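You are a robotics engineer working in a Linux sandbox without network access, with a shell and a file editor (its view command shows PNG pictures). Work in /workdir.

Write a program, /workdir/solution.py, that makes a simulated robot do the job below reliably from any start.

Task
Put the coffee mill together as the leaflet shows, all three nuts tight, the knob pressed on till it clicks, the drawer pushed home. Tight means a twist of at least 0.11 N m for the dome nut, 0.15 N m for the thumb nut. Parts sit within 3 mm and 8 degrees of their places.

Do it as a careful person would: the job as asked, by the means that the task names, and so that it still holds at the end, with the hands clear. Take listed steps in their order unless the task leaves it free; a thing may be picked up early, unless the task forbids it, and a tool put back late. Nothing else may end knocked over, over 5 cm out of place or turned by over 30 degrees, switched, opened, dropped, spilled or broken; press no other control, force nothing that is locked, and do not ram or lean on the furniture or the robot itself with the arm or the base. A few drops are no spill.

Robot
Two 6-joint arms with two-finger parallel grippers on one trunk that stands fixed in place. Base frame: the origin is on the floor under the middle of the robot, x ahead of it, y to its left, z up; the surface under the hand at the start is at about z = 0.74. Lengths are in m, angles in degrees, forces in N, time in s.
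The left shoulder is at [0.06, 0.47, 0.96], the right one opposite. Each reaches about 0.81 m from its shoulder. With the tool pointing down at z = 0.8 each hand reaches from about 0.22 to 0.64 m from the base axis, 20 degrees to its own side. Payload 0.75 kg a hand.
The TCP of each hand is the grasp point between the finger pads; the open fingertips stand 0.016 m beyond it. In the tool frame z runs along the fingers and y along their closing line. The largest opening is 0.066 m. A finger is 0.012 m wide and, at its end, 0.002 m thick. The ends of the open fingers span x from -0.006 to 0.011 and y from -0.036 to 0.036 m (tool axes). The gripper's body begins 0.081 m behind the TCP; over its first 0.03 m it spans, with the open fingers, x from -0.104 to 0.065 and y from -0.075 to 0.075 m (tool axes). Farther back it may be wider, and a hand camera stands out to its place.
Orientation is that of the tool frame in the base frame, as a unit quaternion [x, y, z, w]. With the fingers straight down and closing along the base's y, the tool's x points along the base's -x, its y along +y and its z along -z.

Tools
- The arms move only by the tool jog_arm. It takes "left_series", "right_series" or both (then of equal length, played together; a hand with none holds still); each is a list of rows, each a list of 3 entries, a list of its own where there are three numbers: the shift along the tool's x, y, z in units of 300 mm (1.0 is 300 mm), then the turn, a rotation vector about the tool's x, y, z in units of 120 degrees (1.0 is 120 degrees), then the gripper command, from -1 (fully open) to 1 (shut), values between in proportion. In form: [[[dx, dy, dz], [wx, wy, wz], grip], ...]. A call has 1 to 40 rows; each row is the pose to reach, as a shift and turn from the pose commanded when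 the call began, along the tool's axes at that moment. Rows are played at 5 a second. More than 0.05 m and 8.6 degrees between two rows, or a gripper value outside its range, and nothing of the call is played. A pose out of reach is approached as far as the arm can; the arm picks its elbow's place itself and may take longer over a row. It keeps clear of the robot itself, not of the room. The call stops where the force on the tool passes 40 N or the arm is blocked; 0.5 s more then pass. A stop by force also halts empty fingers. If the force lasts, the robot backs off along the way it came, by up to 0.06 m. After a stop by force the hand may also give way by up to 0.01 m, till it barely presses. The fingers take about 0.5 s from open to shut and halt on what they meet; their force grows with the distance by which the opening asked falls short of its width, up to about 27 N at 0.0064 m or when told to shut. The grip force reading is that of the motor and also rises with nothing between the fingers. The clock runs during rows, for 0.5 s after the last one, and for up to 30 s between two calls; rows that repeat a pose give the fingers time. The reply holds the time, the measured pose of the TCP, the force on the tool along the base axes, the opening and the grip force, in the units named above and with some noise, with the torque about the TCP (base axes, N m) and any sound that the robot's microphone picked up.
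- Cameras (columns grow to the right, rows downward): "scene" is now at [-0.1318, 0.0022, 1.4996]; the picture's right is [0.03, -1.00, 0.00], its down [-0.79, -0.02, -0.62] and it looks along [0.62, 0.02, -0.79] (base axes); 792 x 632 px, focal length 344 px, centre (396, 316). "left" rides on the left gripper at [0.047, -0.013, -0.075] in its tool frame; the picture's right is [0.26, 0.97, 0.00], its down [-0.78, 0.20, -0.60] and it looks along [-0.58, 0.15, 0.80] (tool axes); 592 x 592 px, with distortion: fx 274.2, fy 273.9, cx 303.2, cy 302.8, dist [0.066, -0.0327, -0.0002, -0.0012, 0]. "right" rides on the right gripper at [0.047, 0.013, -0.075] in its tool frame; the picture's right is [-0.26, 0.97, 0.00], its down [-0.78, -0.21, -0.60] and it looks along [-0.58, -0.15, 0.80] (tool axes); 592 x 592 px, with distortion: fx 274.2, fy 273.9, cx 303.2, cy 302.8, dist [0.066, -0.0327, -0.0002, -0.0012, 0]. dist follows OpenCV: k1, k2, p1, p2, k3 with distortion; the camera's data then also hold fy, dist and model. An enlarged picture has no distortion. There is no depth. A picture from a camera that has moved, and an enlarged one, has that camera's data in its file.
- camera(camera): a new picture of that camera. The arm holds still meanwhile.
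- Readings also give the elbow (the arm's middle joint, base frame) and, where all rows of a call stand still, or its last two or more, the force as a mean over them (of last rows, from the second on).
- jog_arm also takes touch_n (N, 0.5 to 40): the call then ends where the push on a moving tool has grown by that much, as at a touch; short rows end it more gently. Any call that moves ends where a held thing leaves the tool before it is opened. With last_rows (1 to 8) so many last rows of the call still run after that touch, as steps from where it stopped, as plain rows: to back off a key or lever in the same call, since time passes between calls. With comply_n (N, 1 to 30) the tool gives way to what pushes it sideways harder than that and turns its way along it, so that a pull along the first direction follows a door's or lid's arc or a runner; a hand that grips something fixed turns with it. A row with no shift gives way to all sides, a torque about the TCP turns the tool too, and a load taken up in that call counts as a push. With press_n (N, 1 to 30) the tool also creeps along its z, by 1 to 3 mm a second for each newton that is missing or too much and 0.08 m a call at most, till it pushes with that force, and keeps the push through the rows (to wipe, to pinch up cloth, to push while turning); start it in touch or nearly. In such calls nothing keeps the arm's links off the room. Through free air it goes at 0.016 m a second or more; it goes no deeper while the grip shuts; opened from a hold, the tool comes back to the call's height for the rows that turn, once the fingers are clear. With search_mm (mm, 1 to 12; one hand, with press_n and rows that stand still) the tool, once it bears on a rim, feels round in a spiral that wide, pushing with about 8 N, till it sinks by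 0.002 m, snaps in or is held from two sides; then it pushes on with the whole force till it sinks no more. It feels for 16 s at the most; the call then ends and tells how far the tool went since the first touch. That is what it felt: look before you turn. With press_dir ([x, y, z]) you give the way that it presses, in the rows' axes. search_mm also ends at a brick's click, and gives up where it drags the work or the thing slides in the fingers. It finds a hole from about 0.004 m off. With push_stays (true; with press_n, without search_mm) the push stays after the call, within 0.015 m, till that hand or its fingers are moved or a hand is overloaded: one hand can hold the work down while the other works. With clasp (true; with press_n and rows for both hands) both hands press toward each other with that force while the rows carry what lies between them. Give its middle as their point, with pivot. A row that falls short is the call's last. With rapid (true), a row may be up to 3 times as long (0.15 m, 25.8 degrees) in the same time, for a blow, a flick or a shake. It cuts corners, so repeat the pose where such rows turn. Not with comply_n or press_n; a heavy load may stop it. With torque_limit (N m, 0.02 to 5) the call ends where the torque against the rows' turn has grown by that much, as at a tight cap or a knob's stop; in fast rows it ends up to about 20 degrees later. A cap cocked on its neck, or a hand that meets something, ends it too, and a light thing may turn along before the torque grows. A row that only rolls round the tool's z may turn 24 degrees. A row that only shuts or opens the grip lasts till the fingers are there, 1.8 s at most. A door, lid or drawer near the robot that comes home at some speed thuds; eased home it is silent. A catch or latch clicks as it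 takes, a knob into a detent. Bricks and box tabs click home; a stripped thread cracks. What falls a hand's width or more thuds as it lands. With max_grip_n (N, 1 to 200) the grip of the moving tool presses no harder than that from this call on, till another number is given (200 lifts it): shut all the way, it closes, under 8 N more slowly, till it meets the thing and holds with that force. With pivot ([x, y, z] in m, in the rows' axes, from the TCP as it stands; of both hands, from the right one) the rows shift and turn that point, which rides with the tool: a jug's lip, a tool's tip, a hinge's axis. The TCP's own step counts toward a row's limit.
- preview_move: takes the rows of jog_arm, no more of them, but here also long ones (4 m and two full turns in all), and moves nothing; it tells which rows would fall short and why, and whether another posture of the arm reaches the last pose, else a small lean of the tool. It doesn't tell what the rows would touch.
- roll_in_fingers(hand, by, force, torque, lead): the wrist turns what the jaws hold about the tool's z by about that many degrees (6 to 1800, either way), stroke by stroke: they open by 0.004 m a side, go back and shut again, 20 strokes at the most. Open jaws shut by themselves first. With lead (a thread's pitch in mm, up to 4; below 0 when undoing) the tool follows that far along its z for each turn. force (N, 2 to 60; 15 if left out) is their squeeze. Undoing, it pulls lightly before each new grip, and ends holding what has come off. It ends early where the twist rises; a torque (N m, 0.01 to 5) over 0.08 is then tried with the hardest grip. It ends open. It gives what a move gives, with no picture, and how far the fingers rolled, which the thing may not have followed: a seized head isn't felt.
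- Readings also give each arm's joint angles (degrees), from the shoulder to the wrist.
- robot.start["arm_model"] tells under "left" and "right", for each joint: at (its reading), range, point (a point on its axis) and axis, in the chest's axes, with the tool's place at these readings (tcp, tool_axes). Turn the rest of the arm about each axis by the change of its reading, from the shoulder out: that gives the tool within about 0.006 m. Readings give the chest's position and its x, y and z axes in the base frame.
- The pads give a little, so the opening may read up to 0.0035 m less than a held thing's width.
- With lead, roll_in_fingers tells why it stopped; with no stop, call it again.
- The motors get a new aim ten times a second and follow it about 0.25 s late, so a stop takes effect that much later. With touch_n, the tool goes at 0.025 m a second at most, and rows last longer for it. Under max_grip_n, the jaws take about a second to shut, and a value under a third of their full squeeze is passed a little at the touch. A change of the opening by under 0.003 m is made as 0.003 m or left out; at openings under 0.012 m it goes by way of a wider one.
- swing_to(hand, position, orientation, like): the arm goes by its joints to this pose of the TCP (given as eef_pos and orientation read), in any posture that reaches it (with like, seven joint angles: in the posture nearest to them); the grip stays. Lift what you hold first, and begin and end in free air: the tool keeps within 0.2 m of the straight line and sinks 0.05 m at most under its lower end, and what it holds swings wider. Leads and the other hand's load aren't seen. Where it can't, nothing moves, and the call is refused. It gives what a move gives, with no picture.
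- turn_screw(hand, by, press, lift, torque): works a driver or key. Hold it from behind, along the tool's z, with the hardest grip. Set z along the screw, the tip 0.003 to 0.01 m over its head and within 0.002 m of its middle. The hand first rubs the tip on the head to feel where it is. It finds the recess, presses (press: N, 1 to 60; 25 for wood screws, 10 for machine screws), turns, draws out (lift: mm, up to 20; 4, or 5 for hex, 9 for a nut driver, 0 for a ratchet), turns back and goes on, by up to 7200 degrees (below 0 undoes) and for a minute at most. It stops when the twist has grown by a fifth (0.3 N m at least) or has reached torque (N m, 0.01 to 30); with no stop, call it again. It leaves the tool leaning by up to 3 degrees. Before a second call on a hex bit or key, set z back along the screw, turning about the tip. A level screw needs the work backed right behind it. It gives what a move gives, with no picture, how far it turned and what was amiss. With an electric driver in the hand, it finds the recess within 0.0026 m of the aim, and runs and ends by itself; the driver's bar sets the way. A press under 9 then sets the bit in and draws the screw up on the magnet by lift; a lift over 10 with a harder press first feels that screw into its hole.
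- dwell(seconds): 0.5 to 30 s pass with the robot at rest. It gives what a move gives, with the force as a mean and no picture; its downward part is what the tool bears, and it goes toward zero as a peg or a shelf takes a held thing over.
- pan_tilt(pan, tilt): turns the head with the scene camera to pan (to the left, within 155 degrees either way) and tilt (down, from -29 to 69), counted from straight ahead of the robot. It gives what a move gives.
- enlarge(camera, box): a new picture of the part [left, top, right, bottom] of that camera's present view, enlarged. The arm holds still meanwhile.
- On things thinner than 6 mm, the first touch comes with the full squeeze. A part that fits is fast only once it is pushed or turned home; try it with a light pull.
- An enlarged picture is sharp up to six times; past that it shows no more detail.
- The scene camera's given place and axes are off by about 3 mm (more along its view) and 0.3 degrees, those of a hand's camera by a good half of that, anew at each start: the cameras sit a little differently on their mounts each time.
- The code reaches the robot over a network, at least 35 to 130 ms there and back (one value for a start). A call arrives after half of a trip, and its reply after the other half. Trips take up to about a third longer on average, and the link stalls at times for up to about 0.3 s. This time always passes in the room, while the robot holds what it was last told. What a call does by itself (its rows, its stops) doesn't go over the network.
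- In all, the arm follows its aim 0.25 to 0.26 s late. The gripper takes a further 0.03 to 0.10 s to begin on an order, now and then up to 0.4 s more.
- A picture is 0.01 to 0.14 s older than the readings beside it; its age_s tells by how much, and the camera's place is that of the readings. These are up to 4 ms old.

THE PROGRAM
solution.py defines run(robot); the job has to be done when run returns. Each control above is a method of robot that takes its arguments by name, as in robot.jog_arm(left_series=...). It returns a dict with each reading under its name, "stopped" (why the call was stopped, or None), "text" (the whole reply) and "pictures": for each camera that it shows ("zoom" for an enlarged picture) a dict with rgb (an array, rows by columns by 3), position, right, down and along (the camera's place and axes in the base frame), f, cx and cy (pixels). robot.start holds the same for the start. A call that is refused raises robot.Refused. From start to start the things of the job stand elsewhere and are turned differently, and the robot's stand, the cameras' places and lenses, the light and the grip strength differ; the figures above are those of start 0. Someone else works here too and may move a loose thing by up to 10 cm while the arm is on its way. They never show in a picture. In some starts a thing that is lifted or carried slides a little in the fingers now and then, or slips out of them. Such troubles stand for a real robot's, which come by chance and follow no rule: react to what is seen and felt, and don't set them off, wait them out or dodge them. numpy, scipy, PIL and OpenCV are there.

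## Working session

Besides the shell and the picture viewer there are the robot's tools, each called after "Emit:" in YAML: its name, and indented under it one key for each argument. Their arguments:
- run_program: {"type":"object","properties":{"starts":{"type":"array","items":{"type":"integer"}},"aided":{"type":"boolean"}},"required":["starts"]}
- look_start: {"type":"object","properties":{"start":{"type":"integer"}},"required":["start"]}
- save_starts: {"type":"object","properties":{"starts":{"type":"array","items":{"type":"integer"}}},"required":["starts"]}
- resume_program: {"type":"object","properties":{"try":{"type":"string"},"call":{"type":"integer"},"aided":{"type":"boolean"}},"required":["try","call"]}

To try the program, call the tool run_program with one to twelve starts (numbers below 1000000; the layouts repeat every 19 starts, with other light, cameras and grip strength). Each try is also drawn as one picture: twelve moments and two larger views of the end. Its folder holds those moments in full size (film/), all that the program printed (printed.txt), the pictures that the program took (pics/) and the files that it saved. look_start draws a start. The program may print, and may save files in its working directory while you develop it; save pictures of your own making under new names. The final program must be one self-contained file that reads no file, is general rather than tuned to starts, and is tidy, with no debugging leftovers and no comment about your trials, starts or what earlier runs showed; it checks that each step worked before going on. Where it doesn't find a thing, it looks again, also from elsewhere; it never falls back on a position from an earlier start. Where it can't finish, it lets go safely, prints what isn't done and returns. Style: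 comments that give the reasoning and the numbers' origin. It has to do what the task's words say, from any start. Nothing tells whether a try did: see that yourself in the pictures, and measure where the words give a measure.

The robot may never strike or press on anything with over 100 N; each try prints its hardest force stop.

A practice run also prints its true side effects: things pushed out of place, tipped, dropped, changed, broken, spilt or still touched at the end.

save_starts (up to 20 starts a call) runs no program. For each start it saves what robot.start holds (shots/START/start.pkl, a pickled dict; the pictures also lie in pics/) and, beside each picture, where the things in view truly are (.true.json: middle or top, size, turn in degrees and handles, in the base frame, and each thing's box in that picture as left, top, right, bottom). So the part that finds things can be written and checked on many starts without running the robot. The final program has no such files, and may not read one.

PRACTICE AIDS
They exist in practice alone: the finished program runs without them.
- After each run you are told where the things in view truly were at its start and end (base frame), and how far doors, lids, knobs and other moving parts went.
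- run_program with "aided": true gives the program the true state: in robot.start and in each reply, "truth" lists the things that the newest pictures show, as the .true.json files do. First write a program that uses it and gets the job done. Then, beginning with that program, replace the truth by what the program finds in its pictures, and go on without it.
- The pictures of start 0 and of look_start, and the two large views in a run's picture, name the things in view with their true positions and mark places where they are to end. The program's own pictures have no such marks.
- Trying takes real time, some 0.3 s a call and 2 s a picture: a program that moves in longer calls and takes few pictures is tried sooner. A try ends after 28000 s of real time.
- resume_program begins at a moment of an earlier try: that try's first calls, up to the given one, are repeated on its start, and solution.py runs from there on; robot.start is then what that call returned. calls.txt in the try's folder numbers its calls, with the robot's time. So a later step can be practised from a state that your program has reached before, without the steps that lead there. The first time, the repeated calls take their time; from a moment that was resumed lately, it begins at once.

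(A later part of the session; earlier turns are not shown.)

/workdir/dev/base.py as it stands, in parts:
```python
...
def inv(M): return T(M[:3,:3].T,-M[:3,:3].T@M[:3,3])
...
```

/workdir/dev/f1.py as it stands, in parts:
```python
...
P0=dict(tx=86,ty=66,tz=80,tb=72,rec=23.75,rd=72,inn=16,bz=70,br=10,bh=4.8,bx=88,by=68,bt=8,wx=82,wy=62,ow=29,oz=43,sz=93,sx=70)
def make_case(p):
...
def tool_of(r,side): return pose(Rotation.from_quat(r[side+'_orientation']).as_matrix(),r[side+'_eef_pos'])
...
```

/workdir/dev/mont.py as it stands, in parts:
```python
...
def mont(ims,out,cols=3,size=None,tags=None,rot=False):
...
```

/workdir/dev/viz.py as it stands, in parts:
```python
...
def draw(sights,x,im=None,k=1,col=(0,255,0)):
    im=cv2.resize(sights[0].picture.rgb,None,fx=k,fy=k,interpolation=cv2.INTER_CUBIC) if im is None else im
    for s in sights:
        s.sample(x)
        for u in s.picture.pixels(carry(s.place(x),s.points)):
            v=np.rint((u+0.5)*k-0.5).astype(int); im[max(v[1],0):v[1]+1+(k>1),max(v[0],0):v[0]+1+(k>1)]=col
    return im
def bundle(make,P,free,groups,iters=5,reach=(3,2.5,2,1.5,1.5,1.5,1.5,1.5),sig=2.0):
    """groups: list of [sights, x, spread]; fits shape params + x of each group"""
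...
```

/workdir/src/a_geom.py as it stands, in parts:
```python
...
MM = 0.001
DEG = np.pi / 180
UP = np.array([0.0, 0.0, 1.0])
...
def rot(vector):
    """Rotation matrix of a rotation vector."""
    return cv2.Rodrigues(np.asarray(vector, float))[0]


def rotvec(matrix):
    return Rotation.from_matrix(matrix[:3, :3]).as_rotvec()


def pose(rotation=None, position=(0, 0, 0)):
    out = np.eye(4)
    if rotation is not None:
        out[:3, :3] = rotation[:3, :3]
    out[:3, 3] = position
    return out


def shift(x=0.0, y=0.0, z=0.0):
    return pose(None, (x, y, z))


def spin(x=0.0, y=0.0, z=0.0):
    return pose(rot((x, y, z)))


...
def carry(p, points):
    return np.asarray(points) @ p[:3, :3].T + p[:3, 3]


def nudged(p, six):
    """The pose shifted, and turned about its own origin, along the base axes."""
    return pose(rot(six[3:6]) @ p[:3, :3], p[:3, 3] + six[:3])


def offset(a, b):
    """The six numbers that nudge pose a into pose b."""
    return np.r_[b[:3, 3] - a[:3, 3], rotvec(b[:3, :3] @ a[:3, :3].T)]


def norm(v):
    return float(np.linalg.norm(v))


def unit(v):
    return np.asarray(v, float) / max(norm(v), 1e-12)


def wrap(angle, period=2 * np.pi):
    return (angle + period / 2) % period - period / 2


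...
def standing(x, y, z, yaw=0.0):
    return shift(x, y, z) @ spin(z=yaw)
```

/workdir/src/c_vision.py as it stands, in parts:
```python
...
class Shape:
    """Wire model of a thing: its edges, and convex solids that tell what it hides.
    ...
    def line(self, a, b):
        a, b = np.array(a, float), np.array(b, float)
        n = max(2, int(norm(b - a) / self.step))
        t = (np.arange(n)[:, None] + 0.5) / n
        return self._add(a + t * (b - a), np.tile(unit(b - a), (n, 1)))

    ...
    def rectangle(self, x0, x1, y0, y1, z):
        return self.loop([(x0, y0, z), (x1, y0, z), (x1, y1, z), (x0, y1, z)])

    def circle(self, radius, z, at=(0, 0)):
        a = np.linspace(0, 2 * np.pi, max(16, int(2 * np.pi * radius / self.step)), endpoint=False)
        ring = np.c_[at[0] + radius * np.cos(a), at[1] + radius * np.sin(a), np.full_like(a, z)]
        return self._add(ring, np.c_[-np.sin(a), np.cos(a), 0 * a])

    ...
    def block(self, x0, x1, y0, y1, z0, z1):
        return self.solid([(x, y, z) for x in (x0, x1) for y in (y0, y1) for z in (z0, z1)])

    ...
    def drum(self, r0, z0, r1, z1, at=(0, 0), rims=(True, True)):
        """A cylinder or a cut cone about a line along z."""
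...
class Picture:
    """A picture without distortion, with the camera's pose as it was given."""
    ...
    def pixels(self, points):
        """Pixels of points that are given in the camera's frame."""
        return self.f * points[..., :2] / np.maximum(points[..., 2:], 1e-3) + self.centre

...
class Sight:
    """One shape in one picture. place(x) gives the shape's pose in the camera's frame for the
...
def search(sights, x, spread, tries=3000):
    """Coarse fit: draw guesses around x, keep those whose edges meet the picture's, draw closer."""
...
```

```bash
cd /workdir; cat > dev/t.py <<'E'
exec(open('/workdir/dev/f1.py').read().split("if __name__")[0])
log,p5=pickle.load(open('dev/e5.pkl','rb'))
print(p5[0]['c']['right'],p5[0]['c']['position'])
case=make_case(dict(P0,rec=23.6,bz=72.3,br=10.3)); W=standing(0.414,0.022,0.74,-87*DEG)
pic=Picture(p5[0]['c']); s=Sight(pic,case,lambda x:inv(pic.given)@nudged(W,x)); x0,_=fit([s],[.008]*3+[.04]*3); W=nudged(W,x0); ims=[]
B=carry(W,[0,0,.072])
for p in p5[:18]:
    pic=Picture(p['c']); s=Sight(pic,case,lambda x:inv(pic.given)@nudged(W@shift(z=.072),x)@shift(z=-.072)); x,_=fit([s],[.002]*3+[.004]*3)
    print(p['tag'],(x[:3]/MM).round(2),(x[3:]/DEG).round(2),round(s.support,2),((np.array(p['r']['left_eef_pos'])-[.414,.022,.87])/MM).round(1)); ims.append(draw([s],x))
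mont(ims[:4],'dev/m0.png',4,400)
E
python dev/t.py
```

```text
[ 0.5041  0.8637 -0.003 ] [0.3741 0.0467 0.9469]
C [ 0.    0.   -0.02] [ 0.04 -0.    0.  ] 0.95 [1.3 0.1 1.3]
(3, 0, 0) [-0.16  0.05  0.05] [0.05 0.01 0.03] 0.96 [ 3.  -1.8  4.6]
(0, 0, 0) [ 0.15 -0.24  0.44] [-0.   -0.02  0.04] 0.97 [-0.7 -0.5 -4.2]
(0, 3, 0) [ 0.03  0.12 -0.24] [0.01 0.01 0.03] 0.96 [-0.5  4.   0.7]
(0, 0, 0) [-0.25  0.31 -0.25] [0.05 0.01 0.  ] 0.96 [ 1.6 -1.4 -0.8]
(0, 0, 5) [-0.11 -0.02  0.05] [ 0.03 -0.    0.03] 0.95 [-0.7 -0.7  1.6]
(0, 0, 0) [-0.24  0.09 -0.11] [0.03 0.01 0.03] 0.96 [ 0.1 -0.6 -0.5]
(-1, -1, 0) [ 0.05  0.08 -0.15] [0.01 0.02 0.04] 0.96 [-1.5 -1.3  0.1]
(1, 1, 0) [-0.28  0.31  0.84] [0.04 0.01 0.03] 0.97 [ 2.   0.7 -0.5]
(1, -1, 0) [ 0.17 -0.32  0.07] [0.03 0.   0.03] 0.96 [1.2 0.  0.5]
(-1, 1, 0) [ 0.1   0.08 -0.22] [-0.01 -0.01  0.03] 0.96 [-2.9  3.4 -4.6]
(0, 0, -10) [ 0.36 -0.19 -0.03] [ 0.03 -0.04  0.03] 0.97 [ 0.4  0.8 -8.3]
(0, 0, -20) [ 0.75 -0.49 -0.06] [ 0.06 -0.1   0.06] 0.95 [ -5.    2.7 -29.8]
(0, 0, -25) [ 0.57 -0.59  0.01] [ 0.04 -0.08  0.06] 0.95 [ -0.7   0.7 -30.2]
(0, 0, -20) [ 0.13 -0.16 -0.04] [ 0.03 -0.05  0.02] 0.95 [  1.6  -1.6 -16.2]
(0, 0, 0) [-0.08 -0.19 -0.18] [0.02 0.   0.04] 0.96 [0.8 0.  1.8]
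(10, -10, 0) [-0.01 -0.47  0.25] [ 0.08 -0.02  0.03] 0.95 [10.5 -9.8 -3.7]
(0, 0, 0) [-0.    0.19 -0.05] [ 0.01 -0.01  0.03] 0.96 [ 0.   3.  -0.9]
```

```bash
cd /workdir; cat > src/b_arm.py <<'E'


# ---------------------------------------------------------------- arms

class Linkage:
    """Kinematics of one arm: waist, shoulder, elbow and a ball wrist (roll, pitch, roll)."""

    JOINTS = [0, 1, 3, 4, 5, 6]  # the third of the seven readings is a dummy

    def __init__(self, model, chest):
        at = np.array(model["at"]) * DEG
        points = np.array(model["point"]) + chest
        self.shoulder = points[1]
        self.upper = norm(points[3] - points[1])
        self.fore = norm(points[5] - points[3])
        self.hand = norm(np.array(model["tcp"]) + chest - points[5])
        # The upper arm is cranked forward by this angle.
        self.crank = np.arctan2(norm((points[3] - points[1])[:2]), (points[3] - points[1])[2]) - at[1]
        # The left arm counts its turning joints the other way round.
        way = np.sign(model["axis"][0][2])
        self.signs = np.array([way, 1, 1, way, 1, way])
        self.limits = np.array(model["range"])[self.JOINTS].T * DEG

    def frames(self, q):
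        """Elbow, wrist and tool pose."""
        q = q * self.signs
        waist = rot((0, 0, q[0]))
        elbow = self.shoulder + waist @ rot((0, q[1] + self.crank, 0))[:, 2] * self.upper
        fore = waist @ rot((0, q[1] + q[2], 0))
        wrist = elbow + fore[:, 2] * self.fore
        tool = fore @ rot((0, 0, q[3])) @ rot((0, q[4], 0)) @ rot((0, 0, q[5]))
        return elbow, wrist, pose(tool, wrist + tool[:, 2] * self.hand)

    def forward(self, q):
        return self.frames(q)[2]

    def inverse(self, tool):
        """Joint angles with the elbow up and the forearm least rolled, or None out of reach."""
        x, y, z = tool[:3, 3] - tool[:3, 2] * self.hand - self.shoulder
        span = np.sqrt(x * x + y * y + z * z)
        if not 0.1 < span < self.upper + self.fore:
            return None
        lift = np.arccos((self.upper ** 2 + span ** 2 - self.fore ** 2) / (2 * self.upper * span))
        bend = np.arccos((span ** 2 - self.upper ** 2 - self.fore ** 2) / (2 * self.upper * self.fore))
        waist, shoulder = np.arctan2(y, x), np.arctan2(np.hypot(x, y), z) - lift - self.crank
        elbow = bend + self.crank
        rest = (rot((0, 0, waist)) @ rot((0, shoulder + elbow, 0))).T @ tool[:3, :3]
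        roll = wrap(np.arctan2(rest[1, 2], rest[0, 2]), np.pi)
        rest = rot((0, 0, -roll)) @ rest
        pitch, turn = np.arctan2(rest[0, 2], rest[2, 2]), np.arctan2(rest[1, 0], rest[1, 1])
        return np.array([waist, shoulder, elbow, roll, pitch, turn]) * self.signs
E
cat > dev/e8.py <<'E'
import pickle
np.set_printoptions(precision=4, suppress=True, linewidth=200)
def run(robot):
    st=robot.start; L=Linkage(st['arm_model']['left'],np.array(st['chest position']))
    def read(r): return pose(Rotation.from_quat(r['left_orientation']).as_matrix(),r['left_eef_pos'])
    S=dict(cmd=read(st))
    def play(ps):
        I=inv(S['cmd']); r=robot.jog_arm(left_series=[[((I@p)[:3,3]/.3).tolist(),(rotvec(I@p)/DEG/120).tolist(),-1] for p in ps]); S['cmd']=ps[-1]; S['r']=r; return read(r)
    C=standing(0.35,0.03,0.93,-55*DEG)@spin(y=np.pi)
    q0=L.inverse(S['cmd']); q1=L.inverse(C); print(q0/DEG,st['left_joint angles'])
    play([L.forward(q0+(q1-q0)*k/10) for k in range(1,11)])
    u=unit([0.29,-0.44,0]); B=np.array([u,np.cross(UP,u),UP])
    f=np.array([.18,1.05,.75,.3,.35,.3])*DEG
    rng=np.random.default_rng(0)
    for name,seq in (('one',[1.6,-1.35,1.15,-1.0,.8,-.6,0]),('two',[1.4,1.4,-1.2,-1.2,1,1,-.8,-.8,0]),('long',[1.8,-1.7,1.6,-1.5,1.4,-1.3,1.2,-1.1,1,-.9,.8,-.7,0])):
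        bias=np.array([0,-.5,0,0,0,0])*DEG
        for i in range(5):
            M=nudged(C,np.r_[rng.uniform(-.008,.008,3),0,0,0]); q=L.inverse(M); out=[]
            for it in range(3):
                P=play([L.forward(q+bias+a*f) for a in seq]); e=q-L.inverse(P); bias+=e*0.6
                out.append((B@(P-M)[:3,3]/MM).round(1))
            print(name,*out,(bias/DEG).round(2))
        P=read(robot.dwell(seconds=6)); print('dwell',(B@(P-M)[:3,3]/MM).round(1))
E
cat src/a_geom.py src/b_arm.py dev/e8.py > solution.py
```

```text
(no output)
```

Emit:
run_program:
  starts: [0]
  aided: true

```text
start 0: the program crashed; ended at 82 s after 34 calls; force stops 0; side effects: none; picture: runs/010_start0/film.png
truly, at the start (base frame, m): mill case middle [0.414, 0.022, 0.786], turned -87.0 degrees; cone burr middle [0.498, 0.165, 0.796], turned 35.0 degrees; ring burr middle [0.309, 0.328, 0.751], turned 58.0 degrees; bean hopper middle [0.627, -0.275, 0.759], turned -20.0 degrees; shaft bush middle [0.598, 0.236, 0.749], turned 125.0 degrees; burr spring middle [0.45, 0.328, 0.748], turned -17.0 degrees; thrust collar middle [0.415, -0.384, 0.744], turned -62.0 degrees; mill crank middle [0.352, -0.258, 0.752], turned -51.0 degrees; grounds drawer middle [0.344, 0.219, 0.76], turned -8.0 degrees; thumb nut middle [0.413, 0.407, 0.751], turned 20.0 degrees; dome nut middle [0.357, -0.137, 0.748], turned 158.0 degrees; crank knob middle [0.459, -0.146, 0.753], turned -41.0 degrees; parts block middle [0.5, 0.39, 0.752], turned -90.0 degrees
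truly, at the end (base frame, m): mill case middle [0.414, 0.022, 0.786], turned -87.0 degrees; cone burr middle [0.498, 0.165, 0.796], turned 35.0 degrees; ring burr middle [0.309, 0.328, 0.751], turned 58.0 degrees; bean hopper middle [0.627, -0.275, 0.759], turned -20.0 degrees; shaft bush middle [0.598, 0.236, 0.749], turned 125.0 degrees; burr spring middle [0.45, 0.328, 0.748], turned -17.0 degrees; thrust collar middle [0.415, -0.384, 0.744], turned -62.0 degrees; mill crank middle [0.352, -0.258, 0.752], turned -51.0 degrees; grounds drawer middle [0.344, 0.219, 0.76], turned -8.0 degrees; thumb nut middle [0.413, 0.407, 0.751], turned 20.0 degrees; dome nut middle [0.357, -0.137, 0.748], turned 158.0 degrees; crank knob middle [0.459, -0.146, 0.753], turned -41.0 degrees; parts block middle [0.5, 0.39, 0.752], turned -90.0 degrees; coffee mill leaflet middle [0.791, 0.051, 0.873], turned -91.0 degrees
[52.1081 17.9508 79.9519 -0.0812 82.7606 52.1188] [52.1, 18.0, 0.0, 79.9, -0.1, 82.8, 52.0]
one [-0.7  2.2 -1.4] [ 0.1 -0.9  2.2] [ 1.2 -1.1  4.1] [-0.06 -0.32  0.26  0.2  -0.23 -0.03]
one [-0.5  1.1 -9.5] [-1.1 -0.4 -4.2] [ 1.6 -0.   1.1] [-0.04 -1.17  0.29  0.25 -0.15 -0.1 ]
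one [-0.6  0.  10.4] [-0.7  0.6 -0.5] [1.  0.7 4.9] [ 0.01 -0.12  0.15  0.35 -0.17  0.05]
one [1.6 2.  0.3] [-1.1 -0.9 -3. ] [-1.8 -2.3 -5.4] [-0.01 -0.49 -0.16  0.17  0.05  0.04]
one [-0.1  1.2  8.5] [ 1.1 -0.   1.7] [ 1.6  1.6 -5.7] [ 0.14 -0.47  0.34  0.25 -0.04  0.29]
dwell [ 1.1  0.9 -5.7]
two [1.1 1.3 1.6] [ 0.4 -0.3 -1. ] [-0.9  1.7  0.9] [ 0.05 -0.52  0.22  0.34 -0.15  0.14]
two [ 1.1 -1.8 -1.7] [ 1.1  1.8 -2.2] [-1.2 -2.2 -1.1] [-0.08 -0.74  0.06  0.28  0.27  0.07]
two [-0.2 -1.9  4. ] [-1.2  3.9 -0.4] [-3.3  2.6  0.7] [ 0.29 -0.12 -0.52  0.12  0.08  0.44]
two [ 1.1 -2.   4.6] [-1.  -1.  -8.7] [ 0.5 -0.5 -5.3] [ 0.02 -0.78 -0.42  0.26  0.17  0.09]
two [1.  0.8 4.4] [ 0.8 -1.7  0.3] [-0.7  0.7 -3.2] [ 0.01 -0.57 -0.62  0.24  0.56  0.  ]
dwell [-1.1  0.2 -2.9]
Traceback (most recent call last):
  File "solution.py", line 150, in run
    P=play([L.forward(q+bias+a*f) for a in seq]); e=q-L.inverse(P); bias+=e*0.6
  File "solution.py", line 138, in play
    I=inv(S['cmd']); r=robot.jog_arm(left_series=[[((I@p)[:3,3]/.3).tolist(),(rotvec(I@p)/DEG/120).tolist(),-1] for p in ps]); S['cmd']=ps[-1]; S['r']=r; return read(r)
                       ~~~~~~~~~~~~~^^^^^^^^^^^^^^^^^^^^^^^^^^^^^^^^^^^^^^^^^^^^^^^^^^^^^^^^^^^^^^^^^^^^^^^^^^^^^^^^^^^^^^^^^
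Refused: row 2 steps farther than a row can; nothing moved
```

```bash
cd /workdir
cat > dev/t.py <<'E'
import pickle
log,pics=pickle.load(open('runs/003_start0/e1.pkl','rb'))
for p in pics[:2]: print({k:v for k,v in p['c'].items() if k!='rgb'})
print(pics[0]['r']['text'])
E
python dev/t.py; grep -h -o '"stopped[^,]*' -r runs/*/calls.txt | sort | uniq -c | head; head -c 600 runs/003_start0/calls.txt; python - <<'E'
import pickle,glob
for f in glob.glob('/workdir/runs/*/e*.pkl'):
    d=pickle.load(open(f,'rb'))
    for l in d if isinstance(d,tuple) else [d]:
        if isinstance(l,list):
            for x in l:
                if isinstance(x,dict) and 'cmd' in x and 'r' in x and (x['r'].get('stopped') or 'reach' in x['r']['text']): print(f[14:25],x['r']['stopped'],'|',x['r']['text'][:330].replace('\n',' / '))
E
```

```text
{'position': array([0.3073, 0.3296, 0.9408]), 'right': array([0.2738, 0.9571, 0.0939]), 'down': array([ 0.9299, -0.2885,  0.2283]), 'along': array([ 0.2457,  0.0249, -0.969 ]), 'f': 274.2, 'cx': 303.2, 'cy': 302.8, 'fy': 273.9, 'dist': array([ 0.066 , -0.0327, -0.0002, -0.0012,  0.    ]), 'model': 'radial', 'age_s': 0.071}
{'position': array([0.3073, 0.3297, 0.9406]), 'right': array([0.2738, 0.9571, 0.0939]), 'down': array([ 0.9298, -0.2885,  0.2284]), 'along': array([ 0.2458,  0.0248, -0.969 ]), 'f': 1228.9, 'cx': 422.7, 'cy': 571.4, 'age_s': 0.071}
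taken
1 0.8 s jog_arm
2 3.0 s jog_arm
3 4.2 s jog_arm
4 4.3 s camera
5 4.4 s enlarge
6 5.6 s jog_arm
7 7.8 s jog_arm
8 8.6 s jog_arm
9 8.7 s camera
10 8.8 s enlarge
11 10.2 s jog_arm
12 12.4 s jog_arm
13 13.8 s jog_arm
14 13.9 s camera
15 14.0 s enlarge
16 15.4 s jog_arm
17 17.6 s jog_arm
18 19.0 s jog_arm
19 19.1 s camera
20 19.2 s enlarge
21 20.6 s jog_arm
22 22.8 s jog_arm
23 24.2 s jog_arm
24 24.3 s camera
25 24.4 s enlarge
26 25.8 s jog_arm
27 28.0 s jog_arm
28 29.4 s jog_arm
29 29.5 s camera
30 29.6 s enlarge
31 31.0 s jog_arm
32 33.5 s jog_arm
33 34.9 s jog_arm
34 35.0 s camera
35 35.1 s enla003_start0/ None | t: 8.6 / left_eef_pos: [0.1823, 0.4144, 0.9152] / left_orientation: [0.248, 0.942, -0.062, 0.217] / left_wrist_force: [-0.1, 2.7, 7.9] / left_torque: [0.02, 0.33, -0.06] / left_finger_gap: 0.0659 / left_finger_force: 0.1 / left_joint angles: [13.0, -65.7, 0.0, 164.0, 9.2, 57.0, -20.0] / left_elbow: [-0.1818, 0.526, 1.138] / left hand out of reach
003_start0/ None | t: 33.5 / left_eef_pos: [0.5322, 0.2847, 1.0115] / left_orientation: [0.194, 0.974, 0.02, -0.113] / left_wrist_force: [2.5, -1.0, 1.2] / left_torque: [0.07, 0.34, 0.01] / left_finger_gap: 0.0659 / left_finger_force: 0.1 / left_joint angles: [21.4, 52.3, 0.0, 16.3, 0.0, 124.7, -1.2] / left_elbow: [0.315, 0.3701, 1.096] / left hand out of reach, ap
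003_start0/ None | t: 57.3 / left_eef_pos: [0.1548, 0.3686, 0.9317] / left_orientation: [0.332, 0.888, -0.078, 0.308] / left_wrist_force: [-1.0, -9.5, 5.5] / left_torque: [-0.16, 0.11, -0.1] / left_finger_gap: 0.0659 / left_finger_force: 0.0 / left_joint angles: [96.9, -71.7, 0.0, 165.5, -34.4, 70.6, 63.1] / left_elbow: [0.0921, 0.7342, 1.111] / left hand out of re
003_start0/ None | t: 58.1 / left_eef_pos: [0.1552, 0.3676, 0.9274] / left_orientation: [0.333, 0.887, -0.08, 0.309] / left_wrist_force: [-2.6, 1.2, 6.9] / left_torque: [0.27, -0.02, 0.21] / left_finger_gap: 0.0659 / left_finger_force: 0.1 / left_joint angles: [96.3, -71.7, 0.0, 166.3, -34.5, 69.1, 63.0] / left_elbow: [0.0891, 0.7339, 1.111] / left hand out of reac
003_start0/ None | t: 59.3 / left_eef_pos: [0.1483, 0.3722, 0.9631] / left_orientation: [0.339, 0.886, -0.073, 0.308] / left_wrist_force: [1.8, -0.8, -8.4] / left_torque: [-0.17, 0.19, -0.16] / left_finger_gap: 0.0659 / left_finger_force: 0.1 / left_joint angles: [109.3, -72.1, 0.0, 159.4, -35.7, 83.4, 68.8] / left_elbow: [0.1479, 0.7218, 1.1092] / left hand out of
003_start0/ None | t: 62.7 / left_eef_pos: [0.3451, 0.0718, 1.0437] / left_orientation: [0.413, 0.902, 0.096, -0.077] / left_wrist_force: [-14.0, 21.2, -8.7] / left_torque: [-0.26, -0.21, 0.02] / left_finger_gap: 0.0659 / left_finger_force: 0.1 / left_joint angles: [56.3, 46.0, 0.0, 22.2, -5.7, 125.1, 4.3] / left_elbow: [0.2032, 0.256, 1.1259] / left hand out of re
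003_start0/ None | t: 80.9 / left_eef_pos: [0.195, 0.4962, 1.0733] / left_orientation: [-0.009, 0.992, -0.053, 0.113] / left_wrist_force: [-3.3, -3.6, -5.3] / left_torque: [0.1, -0.16, 0.09] / left_finger_gap: 0.0659 / left_finger_force: 0.1 / left_joint angles: [-27.5, -49.8, 0.0, 126.7, 11.3, 94.1, -24.9] / left_elbow: [-0.109, 0.3821, 1.1991] / right_eef_pos: [0
003_start0/ None | t: 95.8 / left_eef_pos: [0.1953, 0.4966, 1.0741] / left_orientation: [-0.009, 0.992, -0.053, 0.113] / left_wrist_force: [-2.9, -2.2, -1.2] / left_torque: [0.03, -0.02, 0.04] / left_finger_gap: 0.0659 / left_finger_force: 0.0 / left_joint angles: [-27.5, -49.6, 0.0, 126.5, 11.3, 94.2, -24.9] / left_elbow: [-0.1081, 0.3822, 1.1999] / right_eef_pos:
003_start0/ None | t: 101.4 / left_eef_pos: [0.1954, 0.4966, 1.0741] / left_orientation: [-0.009, 0.992, -0.054, 0.112] / left_wrist_force: [-2.5, -2.1, -1.4] / left_torque: [0.05, -0.02, 0.05] / left_finger_gap: 0.0659 / left_finger_force: 0.1 / left_joint angles: [-27.5, -49.6, 0.0, 126.5, 11.3, 94.2, -24.9] / left_elbow: [-0.1081, 0.3822, 1.1999] / right_eef_pos
003_start0/ None | t: 122.5 / left_eef_pos: [0.1957, 0.4967, 1.0737] / left_orientation: [-0.009, 0.992, -0.054, 0.111] / left_wrist_force: [-1.6, -1.2, -0.8] / left_torque: [0.02, 0.01, 0.02] / left_finger_gap: 0.0659 / left_finger_force: 0.1 / left_joint angles: [-27.6, -49.4, 0.0, 126.5, 11.3, 94.2, -24.9] / left_elbow: [-0.1081, 0.3822, 1.1999] / right_eef_pos:
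003_start0/ stopped in row 3 (right hand): the arm was blocked (upper arm on something outside); the commanded pose is now the measured one | t: 125.9 / left_eef_pos: [0.1958, 0.4966, 1.0737] / left_orientation: [-0.009, 0.992, -0.054, 0.111] / left_wrist_force: [-1.5, -2.0, -3.0] / left_torque: [0.1, -0.21, 0.11] / left_finger_gap: 0.0659 / left_finger_force: 0.0 / left_joint angles: [-27.6, -49.4, 0.0, 126.5, 11.3, 94.2, -24.9] / left_elbow: [-0.108, 0.3821, 1.2] / right_eef_pos: [0.
005_start0/ None | t: 2.8 / left_eef_pos: [0.4078, 0.0443, 0.9701] / left_orientation: [0.351, 0.935, 0.021, -0.043] / left_wrist_force: [-6.2, 8.4, -0.7] / left_torque: [-0.22, -0.14, 0.01] / left_finger_gap: 0.0659 / left_finger_force: 0.1 / left_joint angles: [50.6, 57.3, 0.0, 14.0, 0.4, 114.2, 9.6] / left_elbow: [0.2399, 0.2501, 1.0721] / left hand out of reach
```

```bash
cd /workdir; cat > dev/h1.py <<'E'
exec(open('/workdir/dev/f1.py').read().split("if __name__")[0]); exec(open('/workdir/src/b_arm.py').read())
st0=pickle.load(open('shots/0/start.pkl','rb'))
LK={s:Linkage(st0['arm_model'][s],np.array(st0['chest position'])) for s in ('left','right')}
NOM={s:inv(tool_of(st0,s))@Picture(st0['pictures'][s]).given for s in LK}
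FIX={'left':np.array([1.6,-.5,-1.3,0,0,0])*MM,'right':np.array([3.5,-2.8,-2.9,0,0,0])*MM}
def camera(pic,side,r,zero):
    q=np.array(r[side+'_joint angles'])[Linkage.JOINTS]*DEG; L=LK[side]
    return L.forward(q+zero)@inv(L.forward(q))@pic.given@inv(NOM[side])@nudged(NOM[side],FIX[side])
if __name__=='__main__':
    W,res=pickle.load(open('dev/f1.pkl','rb'))[0]; Z={}
    for side in LK:
        obs=[]
        for p,x,sup in res:
            if p['side']==side and sup>0.7:
                pic=Picture(p['c']); tool=tool_of(p['r'],side); obs.append((pic,p['r'],nudged(tool,x)@inv(tool)@pic.given))
        f=lambda z:np.concatenate([offset(camera(pic,side,r,z),C)/np.r_[[.001]*3,[.006]*3] for pic,r,C in obs])
        o=least_squares(f,np.zeros(6),loss='soft_l1'); Z[side]=o.x; print(side,o.x/DEG,np.abs(o.fun.reshape(-1,6)).mean(0))
    pickle.dump(Z,open('dev/z0.pkl','wb'))
E
python dev/h1.py
cat > dev/h2.py <<'E'
exec(open('/workdir/dev/h1.py').read().split("if __name__=='__main__':\n    W")[0])
Z=pickle.load(open('dev/z0.pkl','rb'))
log,pics=pickle.load(open('runs/003_start0/e1.pkl','rb'))
class D(dict):
    __getattr__=dict.__getitem__
def nut(p): p=D(p); return Shape(.5).drum(p.rn,0,p.rn,p.zn,rims=(1,0)).drum(p.r,p.zn,p.r,p.h).circle(p.rc,p.h)
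def spring(p): p=D(p); return Shape(.5).drum(p.r,p.z0,p.r,p.h,rims=(1,0)).circle(p.r,p.h).circle(p.rc,p.h+.5)
def collar(p): p=D(p); return Shape(.5).drum(p.r,0,p.r,p.h).circle(p.rc,p.h)
def dome(p): p=D(p); return Shape(.5).drum(p.r,0,p.r,p.z1).drum(p.r,p.z1,p.r2,p.z2,rims=(0,1))
def knob(p): p=D(p); return Shape(.5).drum(p.r0,0,p.r1,p.z1).drum(p.r1,p.z1,p.r2,p.z2,rims=(0,1)).drum(p.r2,p.z2,p.r3,p.z3,rims=(0,1)).drum(p.r3,p.z3,p.r4,p.h,rims=(0,1))
def ring(p): p=D(p); return Shape(.7).box(-p.a,p.a,-p.a,p.a,0,p.z1).drum(p.r,p.z1,p.r,p.h).circle(p.rc,p.h).circle(p.ri,p.h-1.2)
def hopper(p):
    p=D(p); s=Shape(1).drum(p.rn,0,p.rn,p.zn,rims=(1,0)).drum(p.rn,p.zn,p.r,p.h,rims=(0,1)).circle(p.ri,p.h)
    s.solids=s.solids[:1]; s.drum(p.rn,p.zn,p.r-4,p.h-6,rims=(0,0)); s.frusta.pop()
    s.circle(p.rb,p.hb).circle(p.rh,p.hb)
    for g in (-1,1):
        for z in (0,p.t): s.line((g*24,p.w,z),(g*p.l,p.w,z)).line((g*24,-p.w,z),(g*p.l,-p.w,z)).line((g*p.l,-p.w,z),(g*p.l,p.w,z))
        s.circle(p.re,p.t,(g*70,0))
        for k in (-1,1): s.line((k*p.wb,g*11,p.hb2),(k*p.wb,g*35,p.hb2))
    return s.block(-p.l,p.l,-p.w,p.w,0,p.t)
def crank(p):
    p=D(p); s=Shape(.7).box(-p.a,p.a,-p.a,p.a,0,p.h).rectangle(-p.q,p.q,-p.q,p.q,p.h)
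    s.box(p.a,p.l-p.r+1,-p.w,p.w,p.z0,p.z1).drum(p.r,0,p.r,p.hb,at=(p.l,0)).drum(p.rp,p.hb,p.rp,p.hp-1.5,at=(p.l,0),rims=(1,0)).circle(p.rt,p.hp,(p.l,0))
    return s
def drawer(p):
    p=D(p); s=Shape(1).box(-p.w,p.w,0,p.l,p.z0,p.h).rectangle(-p.w+p.t,p.w-p.t,0,p.l-p.t,p.h).box(-p.pw,p.pw,-p.pt,0,0,p.ph)
    return s
def cone(p):
    p=D(p); return Shape(.7).drum(p.rp,0,p.rp,p.z0,rims=(1,0)).drum(p.r0,p.z0,p.r1,p.z1,rims=(0,0)).drum(p.r1,p.z1,p.r2,p.z2,rims=(0,1)).drum(p.rs,p.z2,p.rs,p.z3,rims=(1,0)).drum(p.rt,p.z4,p.rt,p.h-1,rims=(0,0)).circle(p.rt-1,p.h)
M={'thumb nut':(nut,dict(rn=6.5,zn=7,r=10.3,h=22,rc=3.6),(.413,.407,20)),
'shaft bush':(nut,dict(rn=6.8,zn=9,r=11,h=18,rc=5),(.598,.236,0)),
'burr spring':(spring,dict(r=7.4,z0=1.4,h=14.5,rc=4.6),(.45,.328,0)),
'thrust collar':(collar,dict(r=15.5,h=9,rc=5.2),(.415,-.384,0)),
'dome nut':(dome,dict(r=12,z1=9,r2=11,z2=13),(.357,-.137,0)),
'crank knob':(knob,dict(r0=10,r1=10,z1=13,r2=13,z2=19,r3=14,z3=28,r4=9,h=34),(.459,-.146,0)),
'ring burr':(ring,dict(a=23,z1=8,r=21,h=22,rc=17.3,ri=16),(.309,.328,58)),
'bean hopper':(hopper,dict(rn=25,zn=14,r=41,h=38,ri=38,rb=10,hb=38,rh=7.3,t=3,w=9,l=81,re=4,wb=3,hb2=37),(.627,-.275,-20)),
'mill crank':(crank,dict(a=9,h=10,q=4,l=73,r=8,w=5,z0=1,z1=9,hb=10,rp=3,hp=25,rt=2.2),(.352,-.258,-51)),
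'grounds drawer':(drawer,dict(w=28,l=86,z0=0,h=34,t=4,pw=33,pt=8,ph=40),(.344,.219,-8)),
'cone burr':(cone,dict(rp=4,z0=8,r0=12,r1=14,z1=14,r2=7,z2=30,rs=4,z3=88,z4=100,rt=3,h=112),(.498,.165,35))}
def prep(name):
    make,P,(X,Y,yaw)=M[name]; W=standing(X,Y,.74,yaw*DEG)
    if name=='mill crank': W=W@shift(x=-.036)
    if name=='grounds drawer': W=W@shift(y=-.030)
    if name=='crank knob': W=standing(X,Y,.753,KY*DEG)@spin(y=81*DEG)@shift(z=-.017)
    S=[]
    ps=[p for p in pics if p['tag'] in (name+'_top_z',name+'_obl_z')]
    for i,p in enumerate(ps):
        pic=Picture(p['c']); C=camera(pic,p['side'],p['r'],Z[p['side']])
        S.append(Sight(pic,make(P),lambda x,i=i,C=C:inv(C)@nudged(nudged(W,x[:6]),x[6+6*i:12+6*i])))
    t=.1 if name=='crank knob' else .001
    sp=np.array([.002,.002,.001,t,t,.03 if t<.01 else .3]+([.0008]*3+[.005]*3)*2)
    return make,P,S,sp
KY=180-41
if __name__=='__main__':
    ims=[]
    for name in sys.argv[1:] or M:
        make,P,S,sp=prep(name); x=np.zeros(18)
        for i in range(2):
            sub=Sight(S[i].picture,S[i].shape,lambda y,i=i:S[i].place(np.r_[np.zeros(6+6*i),y,np.zeros(6-6*i)]))
            x[6+6*i:12+6*i]=search([sub],np.zeros(6),np.r_[.002,.002,.001,np.maximum(sp[3:6],.005)])
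        x[:6]=(x[6:12]+x[12:])/2; x[6:12]-=x[:6]; x[12:]-=x[:6]
        g=[[S,x,sp]]; print(name,end=': '); P=bundle(make,P,list(P),g,iters=8,reach=[8,6,5,4,3,2,2,2],sig=1.)
        print('   ',(g[0][1][:3]/MM).round(1),(g[0][1][3:6]/DEG).round(1),(g[0][1][[6,7,8,12,13,14]]/MM).round(1),[round(s.support,2) for s in S])
        for s in S:
            im=draw([s],g[0][1],k=2); u=s.picture.pixels(carry(s.place(g[0][1]),s.shape.corners))*2; c=(u.min(0)+u.max(0))/2; h=(u.max(0)-u.min(0)).max()*.56
            ims.append(np.ascontiguousarray(cv2.getRectSubPix(im,(int(2*h),int(2*h)),tuple(c))[::-1,::-1]))
    mont(ims,'dev/m0.png',6 if len(ims)>8 else 4,330 if len(ims)>8 else 500)
E
python dev/h2.py
```

```text
left [ 0.3518 -1.2222  1.4492  0.4675 -2.2102 -1.842 ] [0.9314 0.9345 1.4974 0.6684 0.5019 0.5865]
right [-0.1814  0.0779 -0.6379  0.4865  1.0072 -0.1998] [1.3904 0.9284 0.9085 0.5753 0.8055 0.3121]Traceback (most recent call last):
  File "/workdir/dev/h2.py", line 58, in <module>
    make,P,S,sp=prep(name); x=np.zeros(18)
                ~~~~^^^^^^
  File "/workdir/dev/h2.py", line 49, in prep
    pic=Picture(p['c']); C=camera(pic,p['side'],p['r'],Z[p['side']])
                           ~~~~~~^^^^^^^^^^^^^^^^^^^^^^^^^^^^^^^^^^^
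  File "<string>", line 7, in camera
KeyError: 'left_joint angles'
```

View /workdir/dev/m0.png

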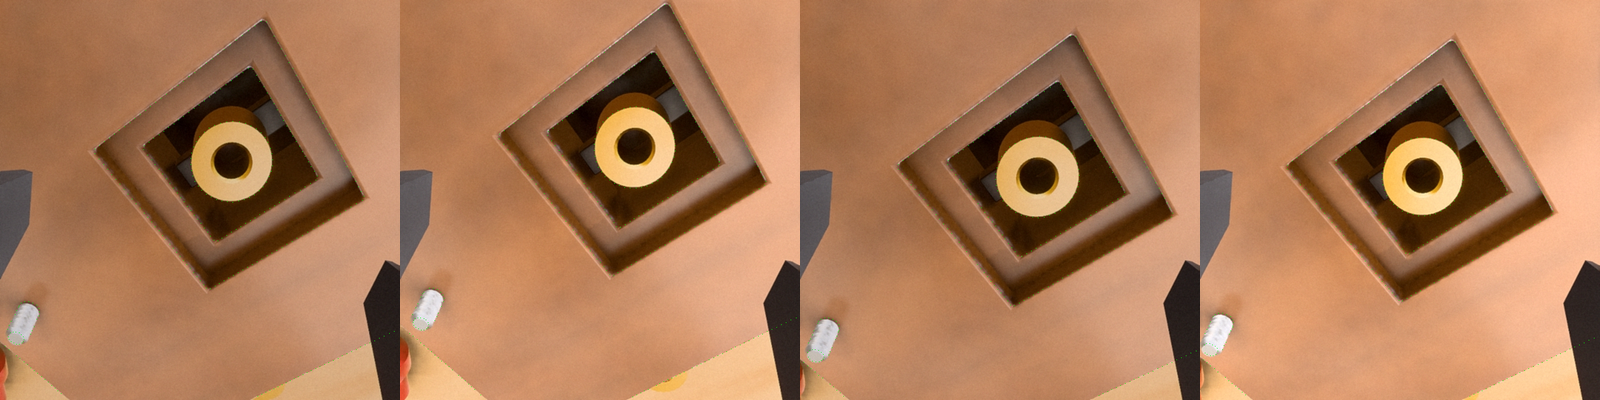

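```bash
cd /workdir; python - <<'E'
s=open('dev/h1.py').read()
s=s.replace("q=np.array(r[side+'_joint angles'])[Linkage.JOINTS]*DEG; L=LK[side]","L=LK[side]; q=L.inverse(pic.given@inv(NOM[side]))")
open('dev/h1.py','w').write(s)
E
python dev/h2.py
```

```text
thumb nut: rn=7.29(0.22) zn=7.66(0.35) r=10.40(0.05) h=21.35(0.32) rc=3.55(0.09)
    [-0.3 -3.8 -1.4] [-0.  0. -0.] [ 0.7 -1.2  0.3 -0.8  0.6 -1.3] [0.9, 0.94]
shaft bush: rn=6.96(0.16) zn=9.31(0.25) r=11.19(0.06) h=18.13(0.21) rc=5.14(0.07)
    [ 4.  -2.6 -1.3] [-0.  0. -0.] [ 0.3 -3.   1.1  0.3  2.6 -1.9] [0.98, 0.97]
burr spring: r=7.30(0.06) z0=0.68(0.67) h=13.52(0.65) rc=4.72(0.09)
    [-0.2 -1.9 -1.7] [-0.  0.  0.] [ 0.8 -1.3  0.  -0.8  1.  -1.1] [0.83, 0.78]
thrust collar: r=15.89(0.07) h=8.77(0.14) rc=4.95(0.06)
    [-0.2  0.1  0.6] [-0.  0. -0.] [-0.2 -0.5  0.5  0.2  0.5 -0.1] [0.72, 0.75]
dome nut: r=12.14(0.09) z1=9.47(0.28) r2=11.16(0.08) z2=13.10(0.26)
    [-1.7  1.2 -0.8] [-0.  0.  0.] [ 2.1 -1.6  0.5 -2.4  1.8 -1. ] [0.91, 0.26]
crank knob: r0=9.57(0.20) r1=10.30(0.18) z1=14.29(0.21) r2=13.58(0.17) z2=19.31(0.24) r3=15.02(0.16) z3=28.87(0.22) r4=9.55(0.29) h=35.29(0.24)
    [ 5.6 -5.1 -1.5] [-4.1 -5.   2.8] [-2.4  5.5  0.6  3.3 -6.3 -1.6] [0.66, 0.19]
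ring burr: a=22.59(0.11) z1=7.79(0.18) r=20.38(0.11) h=20.92(0.22) rc=16.62(0.09) ri=16.00(1.00)
    [-1.2 -0.3 -0.7] [-0.   0.  -0.1] [ 0.5  0.4  0.3 -0.7 -0.5 -0.7] [0.88, 0.67]
bean hopper: rn=24.79(0.40) zn=14.32(0.88) r=41.39(0.20) h=37.60(0.32) ri=37.74(0.19) rb=11.26(0.29) hb=37.48(0.45) rh=7.70(0.32) t=3.39(0.32) w=10.58(0.18) l=81.19(0.38) re=3.95(0.35) wb=3.23(0.22) hb2=37.23(0.41)
    [-0.8  0.4  0.9] [0.  0.  0.2] [-0.2 -0.8  0.2  0.1  0.8  0.3] [0.96, 0.9]
mill crank: a=8.66(0.08) h=10.23(0.25) q=3.55(0.16) l=72.49(0.28) r=8.69(0.11) w=5.35(0.06) z0=0.08(0.23) z1=8.15(0.21) hb=10.30(0.34) rp=3.35(0.16) hp=24.79(0.40) rt=2.51(0.21)
    [-0.4  0.5  0.4] [ 0.  -0.  -0.3] [-0.2 -0.5  0.6  0.1  0.5 -0.4] [0.94, 0.98]
grounds drawer: w=28.38(0.17) l=86.66(0.38) z0=-0.31(0.60) h=32.70(0.54) t=3.98(0.15) pw=32.73(0.38) pt=7.34(0.28) ph=39.98(0.61)
    [ 0.1  3.  -1.8] [0.  0.  0.1] [-0.  -0.9  0.1  0.   1.4 -1.2] [0.97, 0.51]
cone burr: rp=4.25(0.65) z0=7.96(0.99) r0=12.13(0.90) r1=14.00(0.48) z1=13.76(0.85) r2=6.84(0.27) z2=29.45(0.66) rs=3.82(0.11) z3=88.00(1.00) z4=100.00(1.00) rt=2.72(0.23) h=111.65(0.82)
    [ 1.7  0.1 -1.4] [-0.  0.  0.] [-0.1 -1.6  0.2  0.3  1.7 -1.1] [0.98, 0.94]
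```

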